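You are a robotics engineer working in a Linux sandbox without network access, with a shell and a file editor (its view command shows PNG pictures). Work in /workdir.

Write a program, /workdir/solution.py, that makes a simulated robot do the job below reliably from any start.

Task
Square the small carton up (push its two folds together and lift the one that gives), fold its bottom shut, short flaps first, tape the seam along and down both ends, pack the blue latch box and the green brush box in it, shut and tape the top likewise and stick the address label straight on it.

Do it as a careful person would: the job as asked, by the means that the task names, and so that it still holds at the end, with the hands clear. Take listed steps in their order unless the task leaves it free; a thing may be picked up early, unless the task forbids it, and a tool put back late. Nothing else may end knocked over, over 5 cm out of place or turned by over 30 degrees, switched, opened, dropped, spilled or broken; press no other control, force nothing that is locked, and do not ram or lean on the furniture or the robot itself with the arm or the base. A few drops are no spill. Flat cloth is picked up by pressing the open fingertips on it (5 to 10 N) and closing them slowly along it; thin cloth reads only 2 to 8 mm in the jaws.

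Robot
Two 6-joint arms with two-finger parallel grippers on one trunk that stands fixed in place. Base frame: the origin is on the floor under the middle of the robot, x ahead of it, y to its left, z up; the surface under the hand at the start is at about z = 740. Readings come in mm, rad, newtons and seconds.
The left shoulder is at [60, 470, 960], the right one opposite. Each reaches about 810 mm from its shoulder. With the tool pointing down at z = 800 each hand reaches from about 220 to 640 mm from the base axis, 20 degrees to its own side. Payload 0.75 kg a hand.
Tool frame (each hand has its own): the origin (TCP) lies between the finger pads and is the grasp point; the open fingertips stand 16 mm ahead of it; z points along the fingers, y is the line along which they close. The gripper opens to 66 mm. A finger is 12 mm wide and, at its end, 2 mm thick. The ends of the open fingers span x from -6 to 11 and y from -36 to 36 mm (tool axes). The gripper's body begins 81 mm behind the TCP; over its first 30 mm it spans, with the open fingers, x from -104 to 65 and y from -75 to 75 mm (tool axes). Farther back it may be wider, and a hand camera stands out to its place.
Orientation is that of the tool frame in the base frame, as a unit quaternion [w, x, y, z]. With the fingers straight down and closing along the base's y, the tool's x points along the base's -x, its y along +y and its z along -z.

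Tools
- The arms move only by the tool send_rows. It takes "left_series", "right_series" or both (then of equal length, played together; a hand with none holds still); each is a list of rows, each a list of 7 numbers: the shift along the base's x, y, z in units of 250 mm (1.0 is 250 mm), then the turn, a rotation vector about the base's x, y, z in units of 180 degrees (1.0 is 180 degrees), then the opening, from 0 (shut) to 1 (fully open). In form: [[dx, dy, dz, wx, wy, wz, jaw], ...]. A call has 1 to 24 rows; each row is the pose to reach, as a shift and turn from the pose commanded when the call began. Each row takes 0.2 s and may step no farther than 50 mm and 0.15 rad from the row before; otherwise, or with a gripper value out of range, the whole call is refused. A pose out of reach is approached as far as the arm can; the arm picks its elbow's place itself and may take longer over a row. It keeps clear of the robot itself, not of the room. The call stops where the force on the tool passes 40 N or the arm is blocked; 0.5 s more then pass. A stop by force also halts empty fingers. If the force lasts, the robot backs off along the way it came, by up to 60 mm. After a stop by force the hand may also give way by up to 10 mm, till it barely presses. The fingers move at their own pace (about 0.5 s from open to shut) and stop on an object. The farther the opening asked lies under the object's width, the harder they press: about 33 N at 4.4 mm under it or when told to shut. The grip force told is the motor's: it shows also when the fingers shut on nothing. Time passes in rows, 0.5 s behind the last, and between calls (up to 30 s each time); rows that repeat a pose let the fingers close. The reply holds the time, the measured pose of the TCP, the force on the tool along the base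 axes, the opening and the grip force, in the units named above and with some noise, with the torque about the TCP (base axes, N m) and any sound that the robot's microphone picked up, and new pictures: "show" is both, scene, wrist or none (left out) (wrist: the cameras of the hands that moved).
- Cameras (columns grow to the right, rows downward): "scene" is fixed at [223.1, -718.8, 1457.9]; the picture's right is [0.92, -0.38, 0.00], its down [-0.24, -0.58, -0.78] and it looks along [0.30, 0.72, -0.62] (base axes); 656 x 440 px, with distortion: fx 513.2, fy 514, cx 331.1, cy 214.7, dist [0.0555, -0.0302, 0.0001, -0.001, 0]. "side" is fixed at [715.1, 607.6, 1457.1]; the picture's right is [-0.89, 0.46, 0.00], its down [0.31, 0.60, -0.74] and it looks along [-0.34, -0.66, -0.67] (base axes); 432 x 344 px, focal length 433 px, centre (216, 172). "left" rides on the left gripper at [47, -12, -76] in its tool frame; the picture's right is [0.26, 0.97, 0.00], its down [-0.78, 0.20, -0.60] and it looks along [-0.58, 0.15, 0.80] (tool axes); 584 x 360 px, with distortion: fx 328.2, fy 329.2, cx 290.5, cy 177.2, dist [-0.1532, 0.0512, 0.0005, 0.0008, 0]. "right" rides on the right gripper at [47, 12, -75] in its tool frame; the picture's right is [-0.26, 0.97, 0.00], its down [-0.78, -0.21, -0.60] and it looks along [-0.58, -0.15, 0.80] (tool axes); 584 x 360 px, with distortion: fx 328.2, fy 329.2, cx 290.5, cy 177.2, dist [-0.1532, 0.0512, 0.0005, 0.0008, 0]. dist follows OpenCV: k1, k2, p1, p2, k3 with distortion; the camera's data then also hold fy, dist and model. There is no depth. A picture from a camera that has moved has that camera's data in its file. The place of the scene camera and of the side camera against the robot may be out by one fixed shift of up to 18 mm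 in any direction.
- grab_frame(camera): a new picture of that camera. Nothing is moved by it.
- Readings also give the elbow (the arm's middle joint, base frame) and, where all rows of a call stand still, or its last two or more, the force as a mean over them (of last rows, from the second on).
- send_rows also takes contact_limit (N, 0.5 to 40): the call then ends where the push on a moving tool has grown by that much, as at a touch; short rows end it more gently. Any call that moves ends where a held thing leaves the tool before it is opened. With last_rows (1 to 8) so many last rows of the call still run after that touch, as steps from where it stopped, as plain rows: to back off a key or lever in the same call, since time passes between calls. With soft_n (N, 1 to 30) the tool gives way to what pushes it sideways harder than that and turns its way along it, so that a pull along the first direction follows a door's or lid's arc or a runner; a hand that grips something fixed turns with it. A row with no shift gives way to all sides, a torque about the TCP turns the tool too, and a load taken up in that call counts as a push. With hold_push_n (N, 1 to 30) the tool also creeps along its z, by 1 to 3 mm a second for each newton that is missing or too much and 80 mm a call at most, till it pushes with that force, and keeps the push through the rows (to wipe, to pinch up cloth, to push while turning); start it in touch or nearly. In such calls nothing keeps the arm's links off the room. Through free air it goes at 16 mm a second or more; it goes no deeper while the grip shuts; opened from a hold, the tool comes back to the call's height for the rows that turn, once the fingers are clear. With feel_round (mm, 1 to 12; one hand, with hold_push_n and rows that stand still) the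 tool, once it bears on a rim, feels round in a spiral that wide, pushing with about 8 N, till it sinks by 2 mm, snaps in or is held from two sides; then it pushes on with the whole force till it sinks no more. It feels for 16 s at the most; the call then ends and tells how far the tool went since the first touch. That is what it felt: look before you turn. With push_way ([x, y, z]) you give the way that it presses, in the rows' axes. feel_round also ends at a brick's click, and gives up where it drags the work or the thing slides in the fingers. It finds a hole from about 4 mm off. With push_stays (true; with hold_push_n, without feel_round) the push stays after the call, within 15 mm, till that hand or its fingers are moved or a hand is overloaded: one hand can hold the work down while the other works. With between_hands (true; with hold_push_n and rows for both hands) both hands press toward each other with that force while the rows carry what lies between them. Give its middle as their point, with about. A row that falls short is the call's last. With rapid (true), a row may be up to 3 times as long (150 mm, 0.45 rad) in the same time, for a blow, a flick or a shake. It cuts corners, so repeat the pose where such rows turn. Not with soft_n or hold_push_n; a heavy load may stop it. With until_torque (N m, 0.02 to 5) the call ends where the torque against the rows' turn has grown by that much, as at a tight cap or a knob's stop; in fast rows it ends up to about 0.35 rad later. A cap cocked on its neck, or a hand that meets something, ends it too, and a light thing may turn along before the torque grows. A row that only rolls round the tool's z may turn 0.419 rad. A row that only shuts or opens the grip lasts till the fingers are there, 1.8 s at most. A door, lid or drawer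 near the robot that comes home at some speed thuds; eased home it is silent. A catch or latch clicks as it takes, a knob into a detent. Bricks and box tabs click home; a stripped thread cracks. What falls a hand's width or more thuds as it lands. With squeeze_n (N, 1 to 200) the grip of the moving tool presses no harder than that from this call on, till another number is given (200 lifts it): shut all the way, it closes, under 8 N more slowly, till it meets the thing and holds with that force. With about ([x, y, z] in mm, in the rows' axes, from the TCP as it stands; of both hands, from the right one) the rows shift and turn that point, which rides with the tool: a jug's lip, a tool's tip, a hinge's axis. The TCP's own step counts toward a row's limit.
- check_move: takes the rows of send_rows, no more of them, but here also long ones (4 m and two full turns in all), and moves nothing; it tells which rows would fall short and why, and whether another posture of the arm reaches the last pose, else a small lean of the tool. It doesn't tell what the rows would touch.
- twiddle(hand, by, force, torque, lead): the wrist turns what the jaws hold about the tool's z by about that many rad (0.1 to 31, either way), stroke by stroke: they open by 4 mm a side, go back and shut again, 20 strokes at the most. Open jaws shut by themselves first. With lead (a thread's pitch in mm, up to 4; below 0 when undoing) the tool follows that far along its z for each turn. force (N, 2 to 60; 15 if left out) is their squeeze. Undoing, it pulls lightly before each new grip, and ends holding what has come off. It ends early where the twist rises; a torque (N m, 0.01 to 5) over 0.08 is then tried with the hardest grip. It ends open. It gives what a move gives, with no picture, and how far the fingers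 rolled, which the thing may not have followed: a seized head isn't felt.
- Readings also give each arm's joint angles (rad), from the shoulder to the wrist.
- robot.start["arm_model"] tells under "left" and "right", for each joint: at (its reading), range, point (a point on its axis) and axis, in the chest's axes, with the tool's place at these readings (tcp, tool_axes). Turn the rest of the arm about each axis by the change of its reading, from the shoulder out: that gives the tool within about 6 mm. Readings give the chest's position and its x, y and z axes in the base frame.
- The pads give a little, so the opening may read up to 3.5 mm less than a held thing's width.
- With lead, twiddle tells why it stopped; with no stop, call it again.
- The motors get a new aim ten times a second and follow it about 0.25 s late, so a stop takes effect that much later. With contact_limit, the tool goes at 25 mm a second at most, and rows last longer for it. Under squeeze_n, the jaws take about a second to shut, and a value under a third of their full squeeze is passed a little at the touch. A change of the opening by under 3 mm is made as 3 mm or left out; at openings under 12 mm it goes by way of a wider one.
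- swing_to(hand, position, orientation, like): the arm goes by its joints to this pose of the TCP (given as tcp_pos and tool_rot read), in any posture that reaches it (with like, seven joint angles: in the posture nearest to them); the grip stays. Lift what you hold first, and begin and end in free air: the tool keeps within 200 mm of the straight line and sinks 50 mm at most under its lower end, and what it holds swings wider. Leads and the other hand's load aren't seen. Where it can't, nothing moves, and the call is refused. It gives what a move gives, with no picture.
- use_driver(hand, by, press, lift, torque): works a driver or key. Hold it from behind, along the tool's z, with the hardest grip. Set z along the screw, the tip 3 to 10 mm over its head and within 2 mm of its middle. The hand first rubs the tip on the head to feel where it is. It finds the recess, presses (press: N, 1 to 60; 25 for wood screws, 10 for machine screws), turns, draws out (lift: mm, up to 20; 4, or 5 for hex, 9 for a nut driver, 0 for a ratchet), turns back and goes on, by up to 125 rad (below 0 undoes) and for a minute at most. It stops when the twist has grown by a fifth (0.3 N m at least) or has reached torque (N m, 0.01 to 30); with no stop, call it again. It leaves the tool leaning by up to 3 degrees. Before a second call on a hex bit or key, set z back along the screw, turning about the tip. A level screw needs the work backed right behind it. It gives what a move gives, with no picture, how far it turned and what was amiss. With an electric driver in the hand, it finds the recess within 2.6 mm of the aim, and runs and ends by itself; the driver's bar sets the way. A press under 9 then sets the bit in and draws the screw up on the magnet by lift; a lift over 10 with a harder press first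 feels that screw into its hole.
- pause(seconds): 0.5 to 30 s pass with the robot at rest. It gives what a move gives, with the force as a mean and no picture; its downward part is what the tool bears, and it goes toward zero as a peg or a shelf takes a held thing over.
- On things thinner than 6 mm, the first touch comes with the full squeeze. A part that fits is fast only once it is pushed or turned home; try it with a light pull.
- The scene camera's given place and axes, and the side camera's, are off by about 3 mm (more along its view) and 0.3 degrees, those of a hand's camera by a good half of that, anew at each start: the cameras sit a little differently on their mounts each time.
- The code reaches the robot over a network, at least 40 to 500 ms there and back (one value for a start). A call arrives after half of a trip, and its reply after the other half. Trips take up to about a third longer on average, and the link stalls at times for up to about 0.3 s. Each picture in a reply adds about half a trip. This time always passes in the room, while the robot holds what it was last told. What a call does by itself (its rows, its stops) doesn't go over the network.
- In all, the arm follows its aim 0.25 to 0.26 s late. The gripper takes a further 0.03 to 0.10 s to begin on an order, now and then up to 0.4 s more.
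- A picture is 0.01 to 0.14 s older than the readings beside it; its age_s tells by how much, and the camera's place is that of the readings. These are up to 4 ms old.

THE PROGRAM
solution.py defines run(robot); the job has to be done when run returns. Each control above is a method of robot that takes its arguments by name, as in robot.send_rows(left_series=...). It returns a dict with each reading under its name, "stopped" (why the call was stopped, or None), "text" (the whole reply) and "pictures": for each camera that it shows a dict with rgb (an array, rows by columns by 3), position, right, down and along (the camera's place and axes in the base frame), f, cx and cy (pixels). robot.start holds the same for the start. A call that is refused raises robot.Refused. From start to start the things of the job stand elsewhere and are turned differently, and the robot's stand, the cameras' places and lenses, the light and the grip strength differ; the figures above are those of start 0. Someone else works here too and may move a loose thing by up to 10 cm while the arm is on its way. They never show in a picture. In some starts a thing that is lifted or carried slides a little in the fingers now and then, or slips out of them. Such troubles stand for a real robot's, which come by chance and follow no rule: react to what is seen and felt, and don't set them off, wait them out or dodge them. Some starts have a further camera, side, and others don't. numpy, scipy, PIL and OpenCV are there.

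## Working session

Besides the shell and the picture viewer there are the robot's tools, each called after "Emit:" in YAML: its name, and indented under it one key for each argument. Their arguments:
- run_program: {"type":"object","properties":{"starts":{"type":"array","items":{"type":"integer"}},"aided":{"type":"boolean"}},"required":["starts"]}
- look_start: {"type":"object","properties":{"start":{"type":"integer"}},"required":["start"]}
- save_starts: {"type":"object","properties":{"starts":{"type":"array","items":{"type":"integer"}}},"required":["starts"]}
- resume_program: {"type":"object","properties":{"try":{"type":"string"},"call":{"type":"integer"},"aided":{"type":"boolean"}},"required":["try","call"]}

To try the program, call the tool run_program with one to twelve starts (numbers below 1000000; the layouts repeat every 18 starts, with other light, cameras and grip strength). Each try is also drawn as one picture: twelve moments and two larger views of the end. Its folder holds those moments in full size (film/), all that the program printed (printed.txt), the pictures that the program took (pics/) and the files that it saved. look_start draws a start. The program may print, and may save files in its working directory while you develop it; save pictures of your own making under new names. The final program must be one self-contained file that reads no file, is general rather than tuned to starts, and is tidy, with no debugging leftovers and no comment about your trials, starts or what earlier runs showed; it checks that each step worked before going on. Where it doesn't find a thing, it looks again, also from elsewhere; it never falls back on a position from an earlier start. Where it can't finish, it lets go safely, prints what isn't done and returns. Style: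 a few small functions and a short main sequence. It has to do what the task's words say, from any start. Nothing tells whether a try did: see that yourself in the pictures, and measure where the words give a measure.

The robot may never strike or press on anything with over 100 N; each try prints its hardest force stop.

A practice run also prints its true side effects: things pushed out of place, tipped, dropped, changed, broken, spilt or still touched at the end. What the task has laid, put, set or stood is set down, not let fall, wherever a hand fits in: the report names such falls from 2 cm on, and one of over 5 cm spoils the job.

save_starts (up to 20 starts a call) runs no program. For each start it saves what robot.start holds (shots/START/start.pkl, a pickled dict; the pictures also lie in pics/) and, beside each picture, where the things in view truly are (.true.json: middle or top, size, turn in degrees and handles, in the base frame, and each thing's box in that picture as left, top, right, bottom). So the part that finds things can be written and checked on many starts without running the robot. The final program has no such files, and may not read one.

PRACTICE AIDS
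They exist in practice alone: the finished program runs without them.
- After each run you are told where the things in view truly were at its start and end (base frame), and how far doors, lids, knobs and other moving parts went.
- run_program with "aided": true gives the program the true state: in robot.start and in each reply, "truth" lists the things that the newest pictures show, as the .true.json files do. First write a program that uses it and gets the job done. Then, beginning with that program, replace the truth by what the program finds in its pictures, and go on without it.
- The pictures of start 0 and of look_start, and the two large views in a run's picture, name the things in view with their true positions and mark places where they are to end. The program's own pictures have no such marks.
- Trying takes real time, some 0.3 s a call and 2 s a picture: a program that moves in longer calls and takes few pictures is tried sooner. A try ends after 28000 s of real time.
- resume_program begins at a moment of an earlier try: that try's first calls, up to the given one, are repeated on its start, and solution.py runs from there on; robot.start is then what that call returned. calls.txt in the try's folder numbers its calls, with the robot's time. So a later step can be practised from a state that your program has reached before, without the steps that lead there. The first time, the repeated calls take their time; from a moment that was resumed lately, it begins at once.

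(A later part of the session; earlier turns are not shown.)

```bash
cd /workdir; sed -n 1,345p src/e_job.py
```

```text
# ---------------------------------------------------------------- the boxes

def take_box(b, kind):
    """Lifts a box with the left hand; gives it headed as it is held, and the hand's lean."""
    def hover(box):
        pose = box_pose(*plan_grip(b, box), 75)
        return moved(pose, 25 * pose[1][:, 0])

    if b.tries:
        locate(b, ['left'], b.found[kind.name])
    check(b.found[CARTON].kind is LYING or b.things[CARTON].distance(b.found[kind.name].centre) > 0, f'the {kind.name} is out of reach')
    box, lean = plan_grip(b, approach(b, 'left', b.found[kind.name], hover))
    b.move({'left': box_pose(box, lean, 35)}, 20)
    b.trim('left')
    b.move({'left': box_pose(box, lean)}, 12)
    check(2 * box.half[2] - 6 < b.grip('left', 0) < 2 * box.half[1] + 3, f'the {kind.name} is not in the fingers')
    note(b, box)
    b.take_up('left', kind.name)
    b.shift({'left': 60 * Z}, 15)
    return box, lean


def set_box(b, lean, height, spot, cant=0.):
    """Lowers the box from a height onto a spot, lets go of it and comes up again."""
    def over(up):
        return {'left': box_pose(spot, lean, up, cant)}

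    arm = b.left
    b.travel(over(height))
    b.move(over(0.6 * height))
    b.trim('left')
    b.move(over(12), 15)
    b.move(over(-1), 4)
    check(arm.gap > 2 * spot.half[2] - 6 and arm.miss[2] < 20, f'the {spot.kind.name} has not got to its place')
    b.release('left', (arm.gap + 7) / SPAN)
    b.move(over(25), 8)
    b.move(over(height), 20)
    note(b, spot)


def park(b, box, lean):
    set_box(b, lean, 70, plan_parking(b, box, lean))


def make_room(b):
    """Chooses where to work, and moves the boxes out of the way."""
    b.work, b.packing = plan_work(b)
    traffic = traffic_of(b)
    for kind in sorted(SEATS, key=lambda kind: -b.found[kind.name].centre[1]):
        if min(parking_margins(b, *plan_grip(b, b.found[kind.name]), traffic)) < 12:
            park(b, *take_box(b, kind))
    b.home('left')


def packed(b, kind):
    """Looks into the carton; gives the box if it lies there."""
    carton, colour = b.found[CARTON], kind.colours.split('/')[0]
    inside = kind._replace(colours=colour + ' table white/tan orange', shape=lambda: kind.shape() + 2 * BOARD * Z)
    spot = seat(carton, kind)[0]
    views = look(b, ['left'], spot.centre, 330)
    box, seen = recognise(views, made(inside, spot.place))
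    if seen and agreement(views, colour + '/tan', solids_of(box))[0] > 0.6 and carton.distance(box.points()) < 0:
        return box
    return None


def centre_box(b, box, kind):
    """Slides a packed box along the floor to the middle, out of the way of the short flaps."""
    def over(along, up):
        return {'left': box_pose(spot.block((along, aside, 0), spot.half), LEAN, up, cant)}

    spot, cant = seat(b.found[CARTON], kind)
    off, aside = np.clip(spot.local(box.centre)[:2], (-20, -4), (20, 4))
    jaw = (2 * spot.half[1] + 12) / SPAN
    b.travel(over(off / 2, 185), {'left': jaw})
    b.move(over(off / 2, 110))
    b.trim('left')
    b.move(over(off / 2, 2), 12)
    b.grip('left', 0)
    b.move(over(-off / 2, 2), 3)
    b.grip('left', jaw)
    b.move(over(-off / 2, 185), 15)


def pack(b, kind):
    carton = b.found[CARTON]
    b.home('right')
    if not (b.tries and packed(b, kind)):
        box, lean = take_box(b, kind)
        if lean != LEAN:
            park(b, box, lean)
            box, lean = take_box(b, kind)
        set_box(b, lean, 185, *seat(carton, kind))
    for _ in range(3):
        box = packed(b, kind)
        check(box, f'the {kind.name} does not lie in the carton')
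        if np.abs(carton.local(box.points())[:, 0]).max() < 54:
            break
        centre_box(b, box, kind)
    b.things.pop(kind.name, None)


# ---------------------------------------------------------------- squaring the carton up

def drag(b):
    """Slides and turns the flat carton under the right fingertips to where both hands can work on it."""
    for enough in (12, 10, 8, 6, 3, 0):
        carton = locate(b, ['right'], b.found[CARTON])
        margin = min(squaring_margins(b, carton))
        if carton.angles[0] > 8 or margin > enough:
            return carton
        goal, reachable = plan_squaring(b, carton)
        if margin > reachable - 16 + enough:
            return carton
        R, lag = tilt(bearing(carton.centre - SHOULDER['right']), 0), 9 * unit(goal.at(75) - carton.at(75, 0, 0.1))
        b.travel({'right': tip(carton.at(75, 0, 50), R)})
        b.move({'right': tip(carton.at(75, 0, 9), R)}, 8, push={'right': -9 * Z})
        b.move({'right': tip(goal.at(75, 0, 9) + lag * (1, 1, 0), rot(Z, goal.heading - carton.heading) @ R)}, 8)
        b.shift({'right': 40 * Z}, 10, push={'right': 0 * Z})
        note(b, goal)
    raise Failed('the carton does not slide to where the hands can square it up')


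def keep_level(b, level, finger=FOLD_FINGER, within=0.7):
    for _ in range(3):
        off = level - b.right.where(finger)[2]
        if abs(off) > within:
            b.shift({'right': 0.9 * off * Z}, 5)


def raise_fold(b, carton, higher):
    """Pushes the two folds together and lifts the one that gives, until the walls stand. False if it does not give."""
    def both(angle, out=0., up=0., left=0.):
        return {'left': stop_pose(carton, out, left), 'right': fold_pose(carton, angle, out, up)}

    def pushing(force, down=4):
        return {'left': force * carton.along - down * Z, 'right': -force * carton.along}

    start = carton.angles[0] if carton.angles[0] > 8 else 2
    b.travel(both(start, 14, 70, 80), {'left': 0, 'right': 1})
    b.move(both(start, 12, 8, 15))
    b.trim(*HANDS)
    if start == 2:
        b.move(both(0, 12, -BOARD), 5, push={'left': -4 * Z, 'right': -8 * Z})
        level = b.right.where(FOLD_FINGER)[2] + 8.7 + higher
        b.move(both(2, 6, level - TABLE - 8.7), 5, push=pushing(0))
        keep_level(b, level)
        b.shift({h: 6 * SIDE[h] * carton.along for h in HANDS}, 4, push=pushing(8))
        keep_level(b, level)
        b.shift({h: 0 * Z for h in HANDS}, push=pushing(20))
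        keep_level(b, level)
        b.move(both(13), 4)
    else:
        b.move(both(start, 12, -8), 8)
        b.move(both(start, 0, -8), 4, push=pushing(4))
    for angle in range(30, 91, 15):
        if angle > start + 5:
            b.move(both(angle, 0, -4), 8, push=pushing(6))
        if angle == 45 and np.linalg.norm(b.right.where(FOLD_FINGER) - b.left.where()) > 362:
            b.move(both(2, 2, 0), 8, push=pushing(4))
            b.move(both(2, 20, 30, 30), push=pushing(0, 0))
            return False
    return True


def bend_walls(b, carton):
    """Pushes the walls past square and holds them down there, so that they spring back to square."""
    b.move({'right': fold_pose(carton, 90, 0, -4, 10)}, 8, push={'right': -14 * Z - 2 * carton.along})
    b.shift({'left': 40 * Z - 30 * carton.along}, push={'left': 0 * Z})
    note(b, bent(carton, 90))
    b.home('left')
    b.move({'right': [fold_pose(carton, angle, lean=8) for angle in (100, 110, 120)]}, 8, push={'right': -10 * Z})
    b.move({'right': bend_pose(carton, 122, -33)}, 4, push={'right': -12 * Z})
    low = bend_pose(carton, 135, -40)
    b.move({'right': low}, 5, push={'right': -8 * Z})
    keep_level(b, (low[0] + low[1] @ TOP_FINGER)[2], TOP_FINGER, 2)
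    b.wait(6)
    b.move({'right': [bend_pose(carton, *p) for p in ((120, -25), (105, 0), (90, 20, 20))]}, 6, push={'right': 0 * Z})
    b.shift({'right': 45 * Z})


def square_up(b):
    for higher in (0, 2, -2, 4, -3.5, 1, 0):
        carton = drag(b)
        if raise_fold(b, carton, higher):
            bend_walls(b, carton)
            check(abs(locate(b, HANDS, bent(carton, 90)).angles[0] - 90) < 12, 'the carton does not stay square')
            return
        b.home('left')
    raise Failed('neither fold of the carton gives')


def stand_up(b):
    """Takes the lying carton by a bottom flap and stands it on its top flaps."""
    carton = b.found[CARTON]
    if carton.kind is LYING:
        b.home('left')
        b.travel({'right': pinch_pose(carton, 100, 12)}, {'right': 1})
        b.trim('right')
        b.move({'right': [pinch_pose(carton, 8, 12), pinch_pose(carton)]}, 15)
        check(1 < b.grip('right', 0) < 6, 'the flap is not in the fingers')
        b.take_up('right', CARTON)
        lifted = moved(pinch_pose(carton), 50 * Z)
        high = vec(max(380, lifted[0][0] - 40), -160, 1035)
        b.move({'right': [lifted] + [(high, rot(-carton.along, pitch) @ lifted[1]) for pitch in (45, 90)]
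                + [hang_pose(b.work, up) for up in (110, 20)]}, 15)
        b.trim('right')
        b.move({'right': hang_pose(b.work, -1)}, 6)
        b.release('right', 0.6)
        note(b, bent(b.work, 90, 0, 0, 0, 0))
        b.shift({'right': 120 * Z})
    locate(b, HANDS, b.found[CARTON])


# ---------------------------------------------------------------- the flaps

def splay(b, place):
    """Pinches both long flaps, carries the carton to a place by them and bends them outward, out of the way."""
    def both(carton, *way):
        return {h: [splay_pose(carton, h, *p) for p in way] for h in HANDS}

    carton = b.found[CARTON]
    b.travel({h: splay_pose(carton, h, 0, 52) for h in HANDS}, {h: 0.9 for h in HANDS})
    b.trim(*HANDS)
    b.move(both(carton, (0, 0)), 15)
    b.move(both(carton, (0, 0), (0, 0), (0, 0)), jaws={h: 0 for h in HANDS})
    check(all(1 < arm.gap < 6 for arm in b.arm.values()), 'the long flaps are not in the fingers')
    b.move(both(carton, (0, 8)), 12)
    b.move(both(place, (0, 8), (0, 0)), 12)
    note(b, made(carton.kind, place.place, [90, -40, 0, -40, 0]))
    b.move(both(place, *((bend, 0) for bend in (15, 30, 45, 60, SPLAY))), 12)
    b.wait(1)
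    b.move(both(place, (60, 0), (42, 0)), 12)
    b.move(both(place, (42, 0), (42, 0)), jaws={h: 0.5 for h in HANDS})
    b.move(both(place, (42, 50), (15, 90)))
    carton = locate(b, HANDS, b.found[CARTON])
    check(max(carton.angles[[1, 3]]) < -22, 'the long flaps do not stay out')


def crease(b, carton, hand, skew=0.):
    """Pushes a short flap in and squeezes it against its wall, so that it stays in; the other hand keeps the carton square."""
    def push(speed, *points):
        b.move({hand: [crease_pose(carton, hand, *p) for p in points]}, speed, push={hand: -3.5 * Z})
        return b.arm[hand].miss[2] < 11

    b.move({hand: crease_pose(carton, hand, -22, 55)}, 20)
    push(10, (0, 55), (25, 48), (42, 28))
    for more in (1, 4, -3, 7):
        if b.left.jaw == 0:
            b.move({'left': hold_pose(carton, 0, -more * np.sign(skew))}, 3)
        if push(8, (46, 0), (44, -18)):
            break
        push(10, (42, 28))
    else:
        raise Failed('a short flap does not go in')
    check(push(10, (42, -26), (36, -37)) and b.grip(hand, 17 / SPAN) < 26, 'a short flap does not fold down')
    b.wait(2)
    b.move({hand: crease_pose(carton, hand, 59, -18)}, 6, {hand: 1}, {hand: 0 * Z})


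def fold_short_flaps(b, place):
    """Slides the carton to a place by one short flap, and folds first the other and then that one."""
    carton = b.found[CARTON]
    skew = carton.angles[0] - 90
    b.travel({'left': hold_pose(carton, 60, skew)}, {'left': 1})
    b.trim('left')
    b.move({'left': hold_pose(carton, 0, skew)}, 20)
    check(1 < b.grip('left', 0) < 6, 'the short flap is not in the fingers')
    b.move({'left': hold_pose(place, 0, skew)}, 8)
    carton = note(b, carton.to(place.place))
    b.travel({'right': crease_pose(carton, 'right', -22, 95)}, {'right': 1})
    crease(b, carton, 'right', skew)
    b.grip('left', 1)
    b.move({'left': [hold_pose(carton, 50), crease_pose(carton, 'left', -22, 95)]})
    crease(b, carton, 'left')
    b.move({h: [crease_pose(carton, h, *p) for p in ((52, 10), (25, 95))] for h in HANDS}, 15)


def fold_long_flaps(b):
    def both(*way):
        return {h: [push_pose(carton, h, *p) for p in way] for h in HANDS}

    carton = locate(b, HANDS, bent(b.found[CARTON], 90, -40, 92, -40, 92))
    b.travel({h: moved(push_pose(carton, h, -65, 70), 90 * Z + 30 * SIDE[h] * carton.across) for h in HANDS}, {h: 0 for h in HANDS})
    b.trim(*HANDS)
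    b.move(both((-68, 95), (-62, 60)), 20)
    b.move(both(*((bend, 55) for bend in range(-45, 46, 15))), 12)
    b.move(both(*((bend, 50) for bend in (60, 75, 90, 100))), 10)
    b.wait(1)
    b.move(both((60, 50), (35, 55), (10, 120)), 15)
    carton = locate(b, HANDS, bent(carton, 90, 52, 92, 52, 92))
    check(min(carton.angles[[1, 3]]) > 25, 'the long flaps do not fold in')


def shut(b):
    """Folds the short flaps in, then the long ones."""
    work = b.work if b.found[CARTON].kind is INVERTED else upright(b.work)
    fold_short_flaps(b, work)
    fold_long_flaps(b)


# ---------------------------------------------------------------- the tape

def free_side(b, poses):
    """The way round in which the right hand has more room at the fallen gun."""
    side, margin = best((1, -1), lambda side: (b.room('right', pose, SPAN, [GUN.name]) for pose in poses(side)), 50)
    check(margin > -5, 'the tape gun has fallen out of reach')
    return side


def topple_gun(b, gun):
    """Pushes the gun over from standing on edge, toward the side that it should lie on."""
    def beside(side, out, up):
        return tip(reel.mean(axis=0) + out * face + up * Z, leaning(face, 20, side * gun.along))

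    reel = solids_of(gun)[0]
    face = unit(reel[1] - reel[0])
    side = free_side(b, lambda side: [beside(side, 55, 20), beside(side, -25, 28)])
    b.travel({'right': beside(side, 55, 110)}, {'right': 0})
    b.move({'right': beside(side, 55, 20)}, 15)
    b.move({'right': beside(side, -25, 28)}, 5)
    b.move({'right': beside(side, 0, 130)}, 15)


def turn_gun_over(b, gun):
    """Lifts the overturned gun by the end of its handle until it hangs, and lays it down the other way, at its place."""
    arm, home = b.right, b.fallen[GUN.name]
    side = free_side(b, lambda side: [handle_pose(gun, side), handle_pose(home, -side)])
    b.travel({'right': handle_pose(gun, side, 0, 70)}, {'right': 1})
    b.trim('right')
    b.move({'right': handle_pose(gun, side)}, 10)
    check(15 < b.grip('right', 0) < 27, 'the tape gun is not in the fingers')
    b.take_up('right', GUN.name)
    arm.load, arm.origin = grid((-50, 50), (-50, 50), [285]), handle_pose(home, -side)
    b.move({'right': [handle_pose(gun, side, *p) for p in ((25, 10), (45, 30), (50, 70))] + [dangle_pose(gun, side)]}, 10)
    b.travel({'right': dangle_pose(home, -side)})
    b.move({'right': [handle_pose(home, -side, *p) for p in ((55, 60), (58, 0), (40, 0), (20, 0), (0, 0))]}, 8)
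    b.release('right', 1)
    b.move({'right': handle_pose(home, -side, 0, 100)}, 15)
    note(b, home)


def right_gun(b):
    """Finds the fallen gun and gets it to lie as it should."""
    for _ in range(4):
```

```bash
cd /workdir; sed -n 346,660p src/e_job.py; cat src/f_run.py
```

```text
        gun = find_gun(b)
        if gun.kind is GUN:
            return free_side(b, lambda _: [rest_pose(gun)])
        (turn_gun_over if gun.kind is OVERTURNED else topple_gun)(b, gun)
    raise Failed('the tape gun does not lie on its side again')


def take_gun(b):
    """Lifts the gun in an easy grip, so that it swings down until its handle bears on the hand, and then grips hard."""
    if GUN.name in b.fallen:
        right_gun(b)
    arm, gun = b.right, approach(b, 'right', b.found[GUN.name], lambda gun: rest_pose(gun, 140, 90))
    b.move({'right': rest_pose(gun, 55)}, 25)
    b.trim('right')
    b.move({'right': rest_pose(gun)}, 10)
    b.grip('right', 0, squeeze_n=14)
    check(17 < b.grip('right', 0) < 27, 'the tape gun is not in the fingers')
    b.take_up('right', GUN.name)
    b.found[GUN.name] = b.fallen.pop(GUN.name, gun)
    arm.origin = rest_pose(b.found[GUN.name])
    hold_gun(b, GRIP)
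    b.move({'right': rest_pose(gun, 180)}, 8)
    b.grip('right', 0, squeeze_n=200)


def hold_gun(b, grip):
    arm, b.grasp = b.right, grip
    arm.load, arm.mass, arm.point = ((points - grip[0]) @ grip[1] for points in (GUN_HULL, GUN_MASS, 0))
    arm.weight = GUN_WEIGHT


def gauge_gun(b, carton):
    """Holds the gun up at the carton's end, and has the left camera see along the seam how it sits in the hand."""
    def grip(x):
        return GRIP[0] + (x[0], 0, x[1]), rot(Y, x[2]) @ GRIP[1]

    def shape(x):
        return p + (solids - grip(x)[0]) @ grip(x)[1] @ R.T

    b.travel({'right': tape_pose(carton, -165, 45, 100)})
    solids, (p, R), target = held_gun(), b.right.pose, carton.at(-185, 0, TOP + 130)
    for aside in (-9, -14, -4):
        views = look(b, ['left'], target, 320, 68, aside + side_toward('left', target, -carton.along), 0)
        x = fit(views, HELD_GUN, shape, np.zeros(3), vec(6, 4, 2.5)) if views else None
        if views and np.greater(agreement(views, HELD_GUN, shape(x)), (0.5, 200)).all():
            return hold_gun(b, grip(x))
    raise Failed('the tape gun does not sit in the hand as it should')


def put_back(b, hand):
    """Sets what a hand holds down where it belongs."""
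    arm = b.arm[hand]
    name, origin = arm.holds, arm.origin
    b.shift({hand: 40 * Z}, 5, push={hand: 0 * Z})
    b.travel({hand: moved(origin, 175 * Z)})
    b.move({hand: moved(origin, 20 * Z)}, 8)
    arm.weight = 0
    b.move({hand: origin}, 5)
    b.release(hand, 1)
    note(b, b.found[name])
    b.move({hand: moved(origin, -90 * origin[1][:, 2])}, 20)


def tidy_gun(b):
    """If the gun has slipped out of the hand, takes it back to its place."""
    if GUN.name in b.fallen:
        take_gun(b)
        put_back(b, 'right')
        b.home('right')


def roll(b, carton, way, along=0., down=0., speed=4):
    """Takes the gun's roller through (along, up, pitch), pushing as hard as told or as the grip bears.
    Gives how far along and up it has got."""
    arm = b.right
    while abs(along) > 4 and abs(prying(way[-1][2], along, down, b.grasp)) > 46 * arm.squeeze:
        along *= 0.97
    poses = [tape_pose(carton, *p, flex(prying(p[2], along, down, b.grasp), arm.squeeze), b.grasp) for p in way]
    b.move({'right': poses}, speed, push={'right': along * carton.along - down * Z})
    p, R = arm.pose
    axle = R @ b.grasp[1][2]
    return carton.local(p + rot(axle, flex(arm.torque @ axle, arm.squeeze)) @ R @ arm.point)[::2] - (0, TOP)


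def hold_down(b, pose, jaw):
    b.move({'left': moved(pose, 15 * Z)}, 10)
    b.move({'left': pose}, 5, {'left': jaw}, {'left': -16 * Z})
    check(abs(b.left.miss[2]) < 7, 'the long flaps do not lie flat')


def start_tape(b, carton, skew):
    """Rolls the tape up the right-hand wall, until it is heard to unwind twice, and draws it onto the seam.
    The gun points at the wall as far as there is room, so that it can push hard."""
    wall, b.heard = end_of(carton, 'right', skew), ''
    pitch, _ = best((140, 130, 120, 110), lambda pitch: wall_margins(b, wall, pitch), 10)
    for force, down in ((6, 54), (7.5, 58), (9, 58)):
        roll(b, wall, [(-150, -down, pitch)], speed=15)
        b.trim('right')
        roll(b, wall, [(-124, -down, pitch)], force)
        b.wait(1)
        roll(b, wall, [(-124, -5, pitch)], force)
        if b.heard.count('rip') > 1:
            break
        roll(b, wall, [(-150, -8, pitch)])
    check(b.heard.count('rip') > 1, 'the tape does not stick')
    roll(b, wall, [(-124, -5, 110)], 3, speed=8)
    roll(b, carton, [(-122, 10, 105), (-114, 18, 100), (-103, 17, 98)], 2)
    roll(b, carton, [(-94, 12, 98)], 1, 8)
    roll(b, carton, [(-50, 12, 100)], 2, 8, 5)


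def draw_tape(b, carton):
    """Draws the tape along the seam and feels its way over the edge; gives how far along and up that edge is."""
    roll(b, carton, [(30, 12, 92)], 0, 8, 10)
    roll(b, carton, [(75, 12, 50)], 0, 7, 10)
    _, top = roll(b, carton, [(100, 12, 31)], 0, 5, 6)
    along, level = 108, 12
    while along < 160:
        drop = top - roll(b, carton, [(along, level, 31)], 0, 5)[1]
        if drop > 23:
            return along, top
        along, level = (along + 2, level - 5) if drop > 6 else (along + 5, level)
    raise Failed('the roller does not get over the edge')


def cut_tape(b, carton, along, top):
    """Rolls the tape down the left-hand wall, and tips the gun until its blade bears and the tape is heard to part."""
    b.heard = ''
    along, _ = roll(b, carton, [(along - 3, top - 24, 31)], -6)
    along, _ = roll(b, carton, [(along, top - 52, 31)], -6, 0, 5)
    for down in (43, 34, 49):
        roll(b, carton, [(along, top - down, 35)], -5, 0, 5)
        for pitch in (47, 54, 61, 68):
            roll(b, carton, [(along, top - down, pitch)], -4, 0, 6)
            if b.heard.endswith('snap'):
                roll(b, carton, [(along + 10, top - down - 4, pitch), (along + 35, top - down, pitch)], speed=5)
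                return
    raise Failed('the tape is not cut')


def tape_shows(b, hand, carton):
    """Whether a hand's camera sees tape from the middle of the seam to well down the wall at that hand's end."""
    def redness(along, down, across):
        pixels = view.project(np.array([carton.at(SIDE[hand] * along, a, TOP - down - d) for a in across for d in (-1, 0, 1)]))
        return np.median(sample(ratio, pixels, 1)) if sample(np.uint8(view.free), pixels).all() else np.nan

    target = carton.at(SIDE[hand] * LONG / 2, 0, 15)
    side = side_toward(hand, target, -SIDE[hand] * carton.along)
    spots = [(along, 0) for along in range(103, 0, -20)] + [(LONG / 2 + BOARD, down) for down in (15, 28)]
    for view in look(b, [hand], target, 260, 48, 0.75 * side):
        ratio = cv2.blur(np.log(view.rgb[..., 0] / view.rgb[..., 1]), (3, 3))
        if any(redness(*spot, range(-12, 13, 3)) < redness(*spot, np.r_[-55:-35:4, 39:56:4]) + 0.035 for spot in spots):
            return False
    return True


def is_taped(b):
    carton = locate(b, HANDS, b.found[CARTON])
    return min(carton.angles[[1, 3]]) > 68 and all(tape_shows(b, hand, carton) for hand in HANDS)


def tape(b):
    """Tapes the seam along and down both ends, while the left hand holds the flaps down."""
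    if b.tries and is_taped(b):
        return
    carton = b.found[CARTON]
    skew = np.clip(carton.angles[0] - 90, -2.5, 2.5)
    b.home('left')
    take_gun(b)
    gauge_gun(b, carton)
    b.travel({'left': roof_pose(carton, 85)}, {'left': 1})
    b.trim('left')
    hold_down(b, roof_pose(carton), 0.5)
    carton = note(b, bent(carton, 90, 90, 90, 90, 90))
    start_tape(b, carton, skew)
    b.shift({'left': 25 * Z}, 10, push={'left': 0 * Z})
    b.shift({'left': 30 * Z + 50 * carton.along + 40 * carton.across}, 25)
    b.travel({'left': side_pose(carton, 50, 30)}, {'left': 0})
    hold_down(b, side_pose(carton), 0)
    cut_tape(b, end_of(carton, 'left', skew), *draw_tape(b, carton))
    b.shift({'left': 25 * Z}, 10, push={'left': 0 * Z})
    b.shift({'left': 60 * Z + 130 * carton.across + 30 * carton.along}, 30, {'left': 1})
    b.home('left')
    put_back(b, 'right')
    check(is_taped(b), 'the tape does not run along the seam and down both ends')


# ---------------------------------------------------------------- turning the carton over

def turn_over(b):
    """Clamps the carton between two opposite edges, turns it onto its bottom and carries it to where it is packed."""
    def both(*way):
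        return {h: [clamp_pose(carton, h, *p) for p in way] for h in HANDS}

    def pressing(force, yaw=0):
        return {h: -SIDE[h] * force * flat(carton.heading - diagonal + yaw) for h in HANDS}

    carton, diagonal = b.found[CARTON], bearing((LONG / 2 + BOARD, WIDE / 2 + BOARD))
    if carton.kind is INVERTED:
        b.travel({h: clamp_pose(carton, h, 940, 0, 45, 60) for h in HANDS}, {h: 1 for h in HANDS})
        b.move(both((844, 0, 30, 45)), 20)
        b.trim(*HANDS)
        b.move(both((844, 0, 30, 2)), 6, push=pressing(14))
        b.move(both((870, 0, 30, 2)), 8)
        b.move(both((955, 0, 10), (955, 90, 0)), 11)
        b.move(both((955, 180, -10), (835, 180, -35, 2, -10)), 11, push=pressing(14, -10))
        b.move(both((812, 180, -35, 2, -10)), 5)
        b.move(both((814, 180, -35, 12, -10)), 6, push=pressing(0))
        b.move(both((816, 180, -35, 50, -10), (960, 180, -55, 60, -10)))
        carton = made(UPRIGHT, carton.place - (0, 0, 2 * diagonal + 10), [90, 0, 0, 0, 0])
    carton = locate(b, HANDS, carton)
    b.home('left')
    b.travel({'right': carry_pose(carton, 70)}, {'right': 0.8})
    b.move({'right': carry_pose(carton)}, 15)
    check(1 < b.grip('right', 0) < 6, 'the flap is not in the fingers')
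    way = [carry_pose(carton.to(place), 12) for place in np.linspace(carton.place, b.packing.place, 4)]
    b.move({'right': way + [carry_pose(b.packing)]}, 15)
    b.grip('right', 0.6)
    b.shift({'right': 70 * Z})
    locate(b, HANDS, carton.to(b.packing.place))


# ---------------------------------------------------------------- the label

def peel_label(b):
    """Pinches the label's free end and peels it off the feeder; gives the hand that has it."""
    hand, pitch = plan_label(b, b.found[LABEL.name])
    b.home(*HANDS)
    label = approach(b, hand, b.found[LABEL.name], lambda label: peel_pose(label, pitch, -45, 60), 0.7)
    b.move({hand: peel_pose(label, pitch, -30, 0)}, 15)
    b.trim(hand)
    b.move({hand: peel_pose(label, pitch, 0, -3)}, 10)
    b.move({hand: peel_pose(label, pitch, 0, 7)}, 3, {hand: 0.15})
    b.grip(hand, 0)
    b.take_up(hand, LABEL.name)
    b.move({hand: peel_pose(label, pitch, 10, 40)}, 5)
    b.move({hand: peel_pose(label, pitch, 20, 130)}, 8)
    return hand


def stick_label(b):
    """Lays the label lengthwise on a top flap, free end first, and dabs it down with the other hand."""
    def dab(along):
        b.move({other: dab_pose(carton, hand, along, 18)}, 15)
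        b.move({other: dab_pose(carton, hand, along)}, 4, push={other: -6 * Z})

    def lift():
        b.shift({other: 22 * Z}, 8, push={other: 0 * Z})

    carton, hand = b.found[CARTON], peel_label(b)
    other = OTHER[hand]
    b.travel({hand: lay_pose(carton, hand, 40, 120)})
    b.move({hand: lay_pose(carton, hand, 25, 65)}, 12)
    b.trim(hand)
    b.move({hand: [lay_pose(carton, hand, *p) for p in ((25, 50), (32, 35), (37, 20), (39, 7))]}, 5)
    b.travel({other: dab_pose(carton, hand, -35, 70)}, {other: 0})
    b.trim(other)
    for along in (-40, -15):
        dab(along)
        lift()
    dab(0)
    b.move({hand: lay_pose(carton, hand, 39, 9)}, 5)
    b.release(hand, 0.15)
    b.move({hand: [lay_pose(carton, hand, 50, 9), lay_pose(carton, hand, 75, 12)]}, 4)
    b.move({hand: lay_pose(carton, hand, 150, 60)}, 20)
    b.home(hand)
    for along in (25, 48):
        lift()
        dab(along)
    b.shift({other: 60 * Z}, 15, push={other: 0 * Z})
    label = locate(b, [other], made(STUCK, (*carton.at(0, 35 * SIDE[hand])[:2], carton.heading)))
    b.home(other)
    check(abs(label.heading - carton.heading) < 8, 'the label is stuck on askew')


# ---------------------------------------------------------------- the job

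def let_go(b):
    """Sets down what the hands hold and takes them clear."""
    for hand, arm in b.arm.items():
        if not arm.holds:
            b.release(hand, min(1, (arm.gap + 12) / SPAN))
            b.move({hand: moved(arm.goal, 50 * Z - 40 * arm.goal[1][:, 2])}, 15, push={hand: 0 * Z})
            b.home(hand)
    for hand, arm in b.arm.items():
        if arm.holds:
            put_back(b, hand)
            b.home(hand)


JOB = (('find the things', survey),
       ('make room', make_room),
       ('square the carton up', square_up),
       ('stand it on its head', stand_up),
       ('open the bottom out', lambda b: splay(b, b.work)),
       ('fold the bottom shut', shut),
       ('tape the bottom', tape),
       ('put the tape gun back', tidy_gun),
       ('turn the carton over', turn_over),
       ('open the top out', lambda b: splay(b, b.packing)),
       ('pack the blue box', lambda b: pack(b, BLUE)),
       ('pack the green box', lambda b: pack(b, GREEN)),
       ('fold the top shut', shut),
       ('tape the top', tape),
       ('stick the label on', stick_label),
       ('put the tape gun back', tidy_gun))
def attempt(b, name, step):
    """Does a step; after a failure the hands let go, and it is tried anew."""
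    for b.tries in range(4):
        try:
            step(b)
            return True
        except (Failed, b.robot.Refused) as trouble:
            print(f'Trying to {name}: {trouble}.')
        for _ in range(3):
            with contextlib.suppress(Failed, b.robot.Refused):
                let_go(b)
                break
    return False


def run(robot):
    b = Body(robot)
    for done, (name, step) in enumerate(JOB):
        if not attempt(b, name, step):
            print('Not done:', '; '.join(name for name, _ in JOB[done:]))
            return
    b.home(*HANDS)
    print('The carton is packed, taped and labelled.')
```

```bash
cd /workdir; cat dev/lg.sh; cat dev/x_gun.py; cat dev/x_drop.py; cat dev/mk.py; ls runs/057_start82; grep -n "MARK\|FAILED" runs/057_start82/log.txt | head -40
```

```text
# lg.sh run start from_mark to_mark [regex]
awk -v a="$3" -v b="$4" 'BEGIN{on=(a==0)} /^== mark/{on=($3>=a && $3<b)} on' /workdir/runs/$(printf %03d $1)_start$2/log.txt | grep -v " t \(look\|calibration_views\|sweep\|survey\|let_go\)" | grep -E "${5:-.}" | sed 's/ t\[[^]]*\]//; s/ b\[0 [0?] [0?] [0?]\]//; s/ z-1$//; s/ z\[-\?0\.[01][0-9]\?, \(1.0\|0.99\), -\?0.0\]//; s/, / /g; s/'"'"'//g' | cut -c1-${W:-170}
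_hold_gun = hold_gun
def hold_gun(b, grip):
    _hold_gun(b, grip)
    if grip is not GRIP and not DRY: log('   GAUGE tcp', grip[0], 'rot', -np.degrees(rotvec(grip[1] @ GRIP[1].T)))
_hold_gun = hold_gun
def hold_gun(b, grip):
    _hold_gun(b, grip)
    if grip is not GRIP and not DRY: log('   GAUGE tcp', grip[0], 'rot', -np.degrees(rotvec(grip[1] @ GRIP[1].T)))

IDS = {73: [361, 210, 975, 335, -114, 1002], 74: [290, 1, 1062, 341, -361, 1068], 75: [378, 178, 983, 383, -168, 984], 76: [350, 49, 976, 437, -327, 1015], 77: [353, 224, 1055, 327, -135, 991], 79: [353, 30, 1009, 387, -302, 1024]}
def drop_step(seed):
    def step(b):
        if b.tries == 0:
            rng = np.random.default_rng(seed); take_gun(b)
            c = made(INVERTED, (370 + rng.uniform(-20, 20), -150 + rng.uniform(-40, 0), 137 + rng.uniform(-10, 10)), [90])
            p = (rng.uniform(-230, -150), rng.uniform(-70, 30), rng.uniform(60, 135)); pose = tape_pose(c, *p)
            pose = swung(pose, pose[0], rot(c.along, rng.choice([0, 0, -20, 15]))); log('DROP', np.round(p))
            b.travel({'right': pose}); b.grip('right', 1); b.wait(1.5); r = b.robot.grab_frame(camera='scene')
            t = b.robot.truth['yellow tape gun']; log('DROPPED', t['centre'], t['yaw'], t['tilt'])
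            b.lose(b.right)
        tidy_gun(b); t = b.robot.truth['yellow tape gun']; log('TIDIED', t['centre'], t['yaw'], t['tilt'])
    return step
_begin = begin
def begin(robot):
    global JOB
    me = np.r_[robot.start['left_tcp_pos'], robot.start['right_tcp_pos']]
    for s, p in IDS.items():
        if np.abs(me - p).max() < 1.1: JOB = JOB[:1] + (('plan', lambda b: (setattr(b, 'work', b.found[CARTON]), setattr(b, 'packing', b.found[CARTON]))),) + tuple(('drop', drop_step(10 * s + i)) for i in range(6))
    return _begin(robot)
# usage: mk.py LAST TRIES [run:start:mark ...]      builds the practice program;   mk.py final   builds the real one
import sys, glob, base64, pickle, os, py_compile, zlib
parts = sorted(glob.glob('/workdir/src/[a-e]_*.py'))
if sys.argv[1] == 'final': out = '\n\n'.join(open(f).read() for f in parts + ['/workdir/src/f_run.py'])
else:
    out = '\n\n'.join(open(f).read() for f in parts + ['/workdir/dev/tools.py'] + ([os.environ['X']] if os.environ.get('X') else [])); sts = []
    for a in sys.argv[3:]:
        r, s, m = a.split(':'); d = '/workdir/runs/%03d_start%s' % (int(r), s); sts.append(pickle.load(open(d + '/mark_%s.pkl' % m, 'rb'))); print('resume', d.split('/')[-1], 'call', sts[-1]['n'])
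    out += 'LAST, TRIES = %s, %s\nRESUME = %r\n' % (sys.argv[1], sys.argv[2], base64.b64encode(zlib.compress(pickle.dumps(sts))).decode() if sts else None)
open('/workdir/solution.py', 'w').write(out); py_compile.compile('/workdir/solution.py', doraise=True)
calls.pkl
calls.txt
film
film.png
log.txt
mark_1.pkl
mark_10.pkl
mark_11.pkl
mark_12.pkl
mark_13.pkl
mark_2.pkl
mark_3.pkl
mark_4.pkl
mark_5.pkl
mark_6.pkl
mark_7.pkl
mark_8.pkl
mark_9.pkl
pics
printed.txt
solution.py
107:FAILED square the carton up : the carton does not slide to where the hands can square it up
413:FAILED tape the top : an arm does not get where it is sent
419:LET GO FAILED an arm does not get where it is sent
424:LET GO FAILED an arm does not get where it is sent
429:LET GO FAILED an arm does not get where it is sent
431:FAILED tape the top : an arm does not get where it is sent
438:LET GO FAILED an arm does not get where it is sent
443:LET GO FAILED an arm does not get where it is sent
449:LET GO FAILED an arm does not get where it is sent
450:FAILED tape the top : an arm does not get where it is sent
456:LET GO FAILED an arm does not get where it is sent
461:LET GO FAILED an arm does not get where it is sent
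466:LET GO FAILED an arm does not get where it is sent
467:FAILED tape the top : an arm does not get where it is sent
473:LET GO FAILED an arm does not get where it is sent
478:LET GO FAILED an arm does not get where it is sent
483:LET GO FAILED an arm does not get where it is sent
```

```bash
cd /workdir; sed -n '70,112p' runs/057_start82/log.txt | grep -v " t \(look\|calibration_views\|sweep\|survey\)" | cut -c1-200; echo ......; sed -n '402,422p' runs/057_start82/log.txt | cut -c1-260; cat dev/tools.py | head -120
```

```text
== mark 2 call 100 square the carton up
   SEE carton guess (504 -249 -102) -> [ 504.1 -248.9 -102. ] [2.6] True 0.99 1477 w2 b[0 0 0 0] t[0 0 0 0] C(513 -249 742) h-102
#105 319s t drag:1358 R(487 -322 790) e(-2 0 -3) F(-3 -1 -1) g66 w2 b[0 0 0 0] t[0 0 0 0] C(513 -249 742) h-102
#106 321s m drag:1359 R(484 -323 749) e(-5 -1 -4) F(-7 -1 11) g66 w2 b[0 0 0 0] t[0 0 0 0] C(513 -248 742) h-102
#107 326s m drag:1360 R(367 -314 750) e(2 -3 -3) F(2 0 3) g66 w2 b[0 0 0 0] t[0 0 0 0] C(416 -238 742) h-105
#108 328s m drag:1361 R(366 -311 790) e(0 0 -2) F(1 1 -1) g66 w2 b[0 0 0 0] t[0 0 0 0] C(415 -239 742) h-105
   SEE carton guess (372 -237 -88) -> [ 406.2 -239.7 -104.8] [3.6] True 0.99 1288 w2 b[0 0 0 0] t[0 0 0 0] C(415 -239 742) h-105
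#113 344s t drag:1358 R(386 -314 791) e(-1 -2 -2) F(-4 -2 -1) g66 w2 b[0 0 0 0] t[0 0 0 0] C(415 -239 742) h-105
#114 347s m drag:1359 R(383 -316 750) e(-4 -3 -3) F(-5 -3 9) g66 w2 b[0 0 0 0] t[0 0 0 0] C(415 -239 742) h-105
#115 349s m drag:1360 R(349 -317 750) e(1 -2 -2) F(1 -2 8) g66 w2 b[0 0 0 0] t[0 0 0 0] C(391 -236 742) h-106
#116 351s m drag:1361 R(349 -314 791) e(1 1 -2) F(4 2 -2) g66 w2 b[0 0 0 0] t[0 0 0 0] C(391 -237 742) h-106
   SEE carton guess (358 -240 -91) -> [ 382.5 -238.  -105.9] [3.7] True 0.99 966 w2 b[0 0 0 0] t[0 0 0 0] C(391 -237 742) h-106
#119 361s t drag:1358 R(362 -312 791) e(0 -2 -2) F(0 -1 -1) g66 w2 b[0 0 0 0] t[0 0 0 0] C(391 -237 742) h-106
#120 363s m drag:1359 R(358 -313 749) e(-4 -3 -3) F(-6 -4 19) g66 w2 b[0 0 0 0] t[0 0 0 0] C(391 -237 742) h-106
#121 365s m drag:1360 R(349 -317 750) e(1 0 -2) F(2 1 3) g66 w2 b[0 0 0 0] t[0 0 0 0] C(388 -236 742) h-105
#122 368s m drag:1361 R(349 -316 789) e(1 0 -3) F(2 1 -1) g66 w2 b[0 0 0 0] t[0 0 0 0] C(387 -237 742) h-105
   SEE carton guess (358 -238 -92) -> [ 378.4 -238.3 -104.8] [3.1] True 0.99 1029 w2 b[0 0 0 0] t[0 0 0 0] C(387 -237 742) h-105
#125 380s t drag:1358 R(357 -313 792) e(-3 -2 -2) F(-1 -2 -1) g66 w2 b[0 0 0 0] t[0 0 0 0] C(387 -237 742) h-105
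#126 382s m drag:1359 R(355 -313 750) e(-4 -2 -3) F(-5 -2 6) g66 w2 b[0 0 0 0] t[0 0 0 0] C(387 -237 742) h-105
#127 384s m drag:1360 R(370 -316 750) e(-3 0 -2) F(-7 0 8) g66 w2 b[0 0 0 0] t[0 0 0 0] C(398 -235 742) h-100
#128 387s m drag:1361 R(375 -315 789) e(1 1 -3) F(4 2 -2) g66 w2 b[0 0 0 0] t[0 0 0 0] C(398 -235 742) h-100
   SEE carton guess (366 -238 -91) -> [ 390.  -236.3  -99.3] [3.1] True 0.99 1050 w2 b[0 0 0 0] t[0 0 0 0] C(398 -235 742) h-100
#131 396s t drag:1358 R(377 -311 794) e(-1 0 0) F(-4 -2 1) g66 w2 b[0 0 0 0] t[0 0 0 0] C(398 -235 742) h-100
#132 398s m drag:1359 R(373 -313 750) e(-4 -3 -3) F(-6 -3 13) g66 w2 b[0 0 0 0] t[0 0 0 0] C(398 -235 742) h-100
#133 401s m drag:1360 R(362 -313 750) e(-1 -1 -2) F(0 0 3) g66 w2 b[0 0 0 0] t[0 0 0 0] C(388 -235 742) h-97
#134 403s m drag:1361 R(364 -312 791) e(1 0 -1) F(1 2 -1) g66 w2 b[0 0 0 0] t[0 0 0 0] C(387 -235 742) h-97
   SEE carton guess (366 -236 -85) -> [ 379.1 -236.5  -97.1] [3.3] True 0.99 1057 w2 b[0 0 0 0] t[0 0 0 0] C(387 -235 742) h-97
#139 418s t drag:1358 R(369 -311 790) e(0 0 -3) F(0 -2 -2) g66 w2 b[0 0 0 0] t[0 0 0 0] C(387 -235 742) h-97
#140 421s m drag:1359 R(366 -314 750) e(-4 -3 -3) F(-7 -3 12) g66 w2 b[0 0 0 0] t[0 0 0 0] C(387 -235 742) h-97
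#141 423s m drag:1360 R(359 -315 750) e(1 -1 -2) F(3 -1 7) g66 w2 b[0 0 0 0] t[0 0 0 0] C(385 -235 742) h-97
#142 425s m drag:1361 R(359 -315 791) e(1 -2 -1) F(-1 -1 0) g66 w2 b[0 0 0 0] t[0 0 0 0] C(384 -236 742) h-98
FAILED square the carton up : the carton does not slide to where the hands can square it up
#144 427s g let_go:1869 L(309 370 1000) e(-1 0 0) F(0 0 0) g66 w2 b[0 ? 0 0] t[0 0 0 0] C(384 -236 742) h-98
#145 430s m let_go:1870 L(301 374 1088) e(-3 2 -1) F(-2 0 -4) g66 w2 b[0 ? 0 0] t[0 0 0 0] C(384 -236 742) h-98
#146 432s t let_go:1871 L(307 369 997) e(-3 -1 -3) F(-1 0 -2) g66 w2 b[0 ? 0 0] t[0 0 0 0] C(384 -236 742) h-98
#147 434s g let_go:1869 R(359 -314 792) e(1 -1 -1) F(1 0 0) g66 w2 b[0 ? 0 0] t[0 0 0 0] C(384 -236 742) h-98
#148 436s m let_go:1870 R(358 -312 881) e(0 1 -1) F(-1 -1 -1) g66 w2 b[0 ? 0 0] t[0 0 0 0] C(384 -236 742) h-98
......
#556 1538s m roll:1666 R(194 72 947) e(-12 3 -6) F(-7 7 -7) g23 w88 b[90 ? 90 90] t[96 95 90 90] c(380 -110 792) h137 z+1
#557 1541s m roll:1666 R(193 81 922) e(5 -4 -2) F(-1 10 -5) g23 w88 b[90 ? 90 90] t[96 95 90 90] c(380 -110 792) h137 z+1
#558 1544s m roll:1666 R(200 71 938) e(-5 1 -4) F(-4 5 -5) g23 w88 b[90 ? 90 90] t[96 95 90 90] c(380 -110 792) h137 z+1
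  #559 heard: snap
#559 1546s m roll:1666 R(223 51 963) e(-4 1 -3) F(-3 -2 -7) g23 w88 b[90 ? 90 90] t[96 95 90 90] c(380 -110 792) h137 z+1
#560 1550s m roll:1666 R(198 75 967) e(-3 1 2) F(0 6 -3) g23 w88 b[90 ? 90 90] t[96 95 90 90] c(380 -110 792) h137 z+1
#561 1552s m tape:1768 L(402 -58 868) e(-1 2 -4) F(1 0 0) g0 w88 b[90 ? 90 90] t[96 95 90 90] c(379 -108 792) h137 z+1
#562 1554s m tape:1769 L(474 53 929) e(1 0 -3) F(5 -2 1) g66 w88 b[90 ? 90 90] t[96 95 90 90] c(379 -108 792) h137 z+1
#563 1559s t tape:1770 L(308 371 998) e(-1 1 -2) F(2 0 2) g66 w88 b[90 ? 90 90] t[96 95 90 90] c(379 -108 792) h137 z+1
#564 1562s m put_back:1641 R(198 75 1003) e(-3 1 -2) F(1 -5 -6) g23 w88 b[90 ? 90 90] t[96 95 90 90] c(379 -108 792) h137 z+1
  #568 STOP row 20 (right hand): the arm was blocked; the commanded pose is now the measure
FAILED tape the top : an arm does not get where it is sent
#574 1590s g let_go:1869 L(308 371 997) e(-2 1 -3) F(1 -1 1) g66 w? b[? ? ? ?] t[? ? ? ?]
#575 1593s m let_go:1870 L(303 374 1086) e(0 1 -4) F(2 0 -2) g66 w? b[? ? ? ?] t[? ? ? ?]
#576 1595s t let_go:1871 L(306 372 998) e(-4 2 -2) F(0 0 -1) g66 w? b[? ? ? ?] t[? ? ? ?]
#577 1598s m put_back:1641 R(514 -657 1169) e(5 -2 -7) F(-3 1 -10) g22 w? b[? ? ? ?] t[? ? ? ?]
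  #578 STOP row 23 (right hand): the arm was blocked; the commanded pose is now the measure
LET GO FAILED an arm does not get where it is sent
#583 1612s g let_go:1869 L(307 372 999) e(-3 2 -1) F(0 0 2) g66 w? b[? ? ? ?] t[? ? ? ?]
#584 1615s m let_go:1870 L(302 375 1089) e(-2 2 0) F(0 -1 1) g66 w? b[? ? ? ?] t[? ? ? ?]
#585 1617s t let_go:1871 L(307 373 996) e(-3 3 -4) F(-1 0 -2) g66 w? b[? ? ? ?] t[? ? ? ?]
import pickle, base64, time, traceback, zlib
np.set_printoptions(precision=1, suppress=True, linewidth=200)
LOG = open('log.txt', 'w'); DRY = False
def log(*a): print(*a, file=LOG, flush=True)
class Rec:
    def __init__(s, robot):
        s._r = robot; s.start = robot.start; s.Refused = robot.Refused; s.f = open('calls.pkl', 'wb'); s.n = 0; s.truth = {t['name']: t for t in robot.start.get('truth', [])}; s.last = robot.start; s.time = 0; s.body = None
        pickle.dump(('start', {}, s.strip(robot.start), None), s.f)
    def strip(s, r): return {k: (v if k != 'pictures' else {c: {a: b for a, b in p.items() if a != 'rgb'} for c, p in v.items()}) for k, v in r.items()}
    def __getattr__(s, n):
        def f(**k):
            r = getattr(s._r, n)(**k); s.n += 1; s.last = r; s.time = r.get('time_s', s.time); b = s.body
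            who = [(fr.name, fr.lineno) for fr in traceback.extract_stack(limit=9) if 'solution' in fr.filename]
            pickle.dump((n, k, s.strip(r), dict(n=s.n, who=who, cal={h: (a.offset, a.askew) for h, a in b.arm.items()})), s.f); s.f.flush()
            s.truth.update({t['name']: t for t in r.get('truth', [])})
            if r.get('stopped'): log('  #%d STOP' % s.n, r['stopped'][11:90])
            for l in r['text'].split('\n'):
                if 'heard' in l and l.replace('rip', '').strip(', ') != 'heard:': log('  #%d' % s.n, l[:60])
            return r
        return f
def cframe(T):
    A, P = [], []
    for n, d, h in (('left', vec(111.75, 0, 0), 46.7), ('right', vec(-111.75, 0, 0), 46.7), ('back', vec(0, 76.75, 0), 50.7), ('front', vec(0, -76.75, 0), 50.7)):
        w = T.get('small carton %s wall' % n if n != 'front' else 'small carton')
        if w: A.append(d); P.append(w['centre'])
        for e, s in (('bottom', -1), ('top', 1)):
            f = T.get('small carton %s %s flap' % (n, e))
            if f: A.append(d + s * h * Z); P.append(f['pivot'])
    A, P = np.array(A), np.array(P, float)
    R = Rotation.align_vectors(P - P.mean(0), A - A.mean(0))[0].as_matrix()
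    return P.mean(0) - R @ A.mean(0), R
def state(r):
    T = {t['name']: t for t in r.get('truth', [])}
    if not T or DRY: return ''
    f = lambda n: ('%d' % round(T['small carton ' + n]['now'])) if 'small carton ' + n in T else '?'
    w = f('left wall') if f('left wall') != '?' else f('right wall')
    s = 'w%s' % w + ''.join(' %s[%s]' % (e[0], ' '.join(f('%s %s flap' % (k, e)) for k in ('left', 'right', 'front', 'back'))) for e in ('bottom', 'top'))
    try:
        if w != '?' and abs(int(w) - 90) > 20: t = T['small carton']; return s + ' C(%d %d %d) h%d' % (*t['centre'], t['yaw'])
        c, R = cframe(T); return s + ' c(%.0f %.0f %.0f) h%.0f z%s' % (*c, math.degrees(math.atan2(R[1, 0], R[0, 0])) % 180, ('%+d' % round(R[2, 2]) if abs(R[2, 2]) > .9995 else R[2].round(2).tolist()))
    except Exception: return s
def iv(v): return '(' + ' '.join('%d' % round(x) for x in v) + ')'
def caller(depth=3):
    st = [fr for fr in traceback.extract_stack(limit=12)[:-2] if 'solution' in fr.filename and fr.name not in ('shift', 'f', 'g', 'home', 'travel', 'trim', 'move', 'release')]
    return '%s:%d' % (st[-1].name, st[-1].lineno)
def spy():
    def wrap(name):
        old = getattr(Body, name)
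        def g(b, *a, **k):
            r = old(b, *a, **k); hands = [a[0]] if name == 'grip' else list(a[0]) if name in ('move', 'travel') else []
            log('#%d %ds %s %s' % (b.robot.n, b.robot.time, name[0], caller()), *['%s%s e%s F%s g%.0f' % (h[0].upper(), iv(b.arm[h].where()), iv(b.arm[h].miss), iv(b.robot.last.get(h + '_contact_force', (0, 0, 0))), b.arm[h].gap) for h in hands], state(b.robot.last))
            return r
        setattr(Body, name, g)
    for n in ('move', 'travel', 'grip'): wrap(n)
    G = globals(); old_match = G['match']
    def g(views, guess):
        thing, seen = old_match(views, guess); T = B0.robot.truth; k = thing.kind
        t = T.get({'blue box': 'blue latch box', 'green box': 'green brush box', 'label': 'address label', 'stuck label': 'address label', 'tape gun': 'yellow tape gun', 'leaflet': 'carton leaflet'}.get(k.name))
        log('   SEE', k.name, 'guess', iv(guess.place), '->', thing.place, thing.angles if len(thing.angles) else '', seen, '%.2f %d' % agreement(views, k.colours, solids_of(thing)), t and ('true', t['centre'], t['yaw'], t.get('tilt')) or state(B0.robot.last))
        return thing, seen
    if not DRY: G['match'] = g
def pack_thing(t): return dict(centre=t.centre, heading=t.heading, half=t.half, kind=t.kind and [n for n in KINDS if globals()[n] is t.kind][0], angles=t.angles)
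def unpack_thing(d): return Thing(**dict(d, kind=d['kind'] and globals()[d['kind']]))
KINDS = 'OVERTURNED ON_ROLL ON_ROLLER STUCK BLUE GREEN LABEL GUN LEAFLET LYING INVERTED UPRIGHT'.split()
def mark(b, name, step):
    st = dict(n=b.robot.n, step=step, truth=b.robot.truth, arms={h: dict(a.__dict__) for h, a in b.arm.items()}, things={k: pack_thing(t) for k, t in b.things.items()}, found={k: pack_thing(t) for k, t in b.found.items()},
              fallen={k: pack_thing(t) for k, t in b.fallen.items()}, other={k: v for k, v in b.__dict__.items() if k in ('front', 'edge')}, places={k: pack_thing(v) for k, v in b.__dict__.items() if k in ('work', 'packing')})
    pickle.dump(st, open('mark_%s.pkl' % name, 'wb')); log('== mark', name, 'call', b.robot.n, JOB[step][0] if step < len(JOB) else 'end')
def begin(robot):
    global B0
    spy(); rec = Rec(robot)
    if not RESUME: b = B0 = rec.body = Body(rec); return b, 0
    p = robot.start['left_tcp_pos'] + robot.start['right_tcp_pos'] if isinstance(robot.start['left_tcp_pos'], list) else np.r_[robot.start['left_tcp_pos'], robot.start['right_tcp_pos']]
    sts = pickle.loads(zlib.decompress(base64.b64decode(RESUME)))
    st = min(sts, key=lambda s: np.abs(np.r_[s['arms']['left']['reading'][0], s['arms']['right']['reading'][0]] - p).sum())
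    b = B0 = rec.body = Body.__new__(Body); b.robot, b.heard, b.arm = rec, '', {}
    for h in HANDS: b.arm[h] = Arm.__new__(Arm); b.arm[h].__dict__.update(st['arms'][h]); setattr(b, h, b.arm[h])
    b.things, b.found = ({k: unpack_thing(d) for k, d in st[n].items()} for n in ('things', 'found'))
    b.fallen = {k: unpack_thing(d) for k, d in st.get('fallen', {}).items()}; [a.drop() for a in b.arm.values()]
    b.__dict__.update(st['other']); b.__dict__.update({k: unpack_thing(d) for k, d in st['places'].items()}); rec.n = st['n']; rec.truth = {**st['truth'], **rec.truth}
    return b, st['step']
def run(robot):
    b, first = begin(robot)
    try:
        for i in range(first, min(LAST + 1, len(JOB))):
            if i > first: b.wait(.5); mark(b, str(i), i)
            if DRY: robot.tag = str(i)
            for b.tries in range(TRIES):
                try: JOB[i][1](b); break
                except Failed as e:
                    log('FAILED', JOB[i][0], ':', e)
                    if not DRY: b.robot.grab_frame(camera='scene')
                    for _ in range(3):
                        try: let_go(b); break
                        except Failed as e: log('LET GO FAILED', e)
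                    if b.tries == TRIES - 1: return
            if i == 0: log('cal', *[np.degrees(a.offset) for a in b.arm.values()], b.front, b.edge)
            if i == 1: log('plan', b.work.place, b.packing.place)
            if not DRY: b.robot.grab_frame(camera='scene')
        b.wait(.5); mark(b, str(i + 1), i + 1); log('DONE')
    except Exception:
        log(traceback.format_exc())
        if DRY: raise
```

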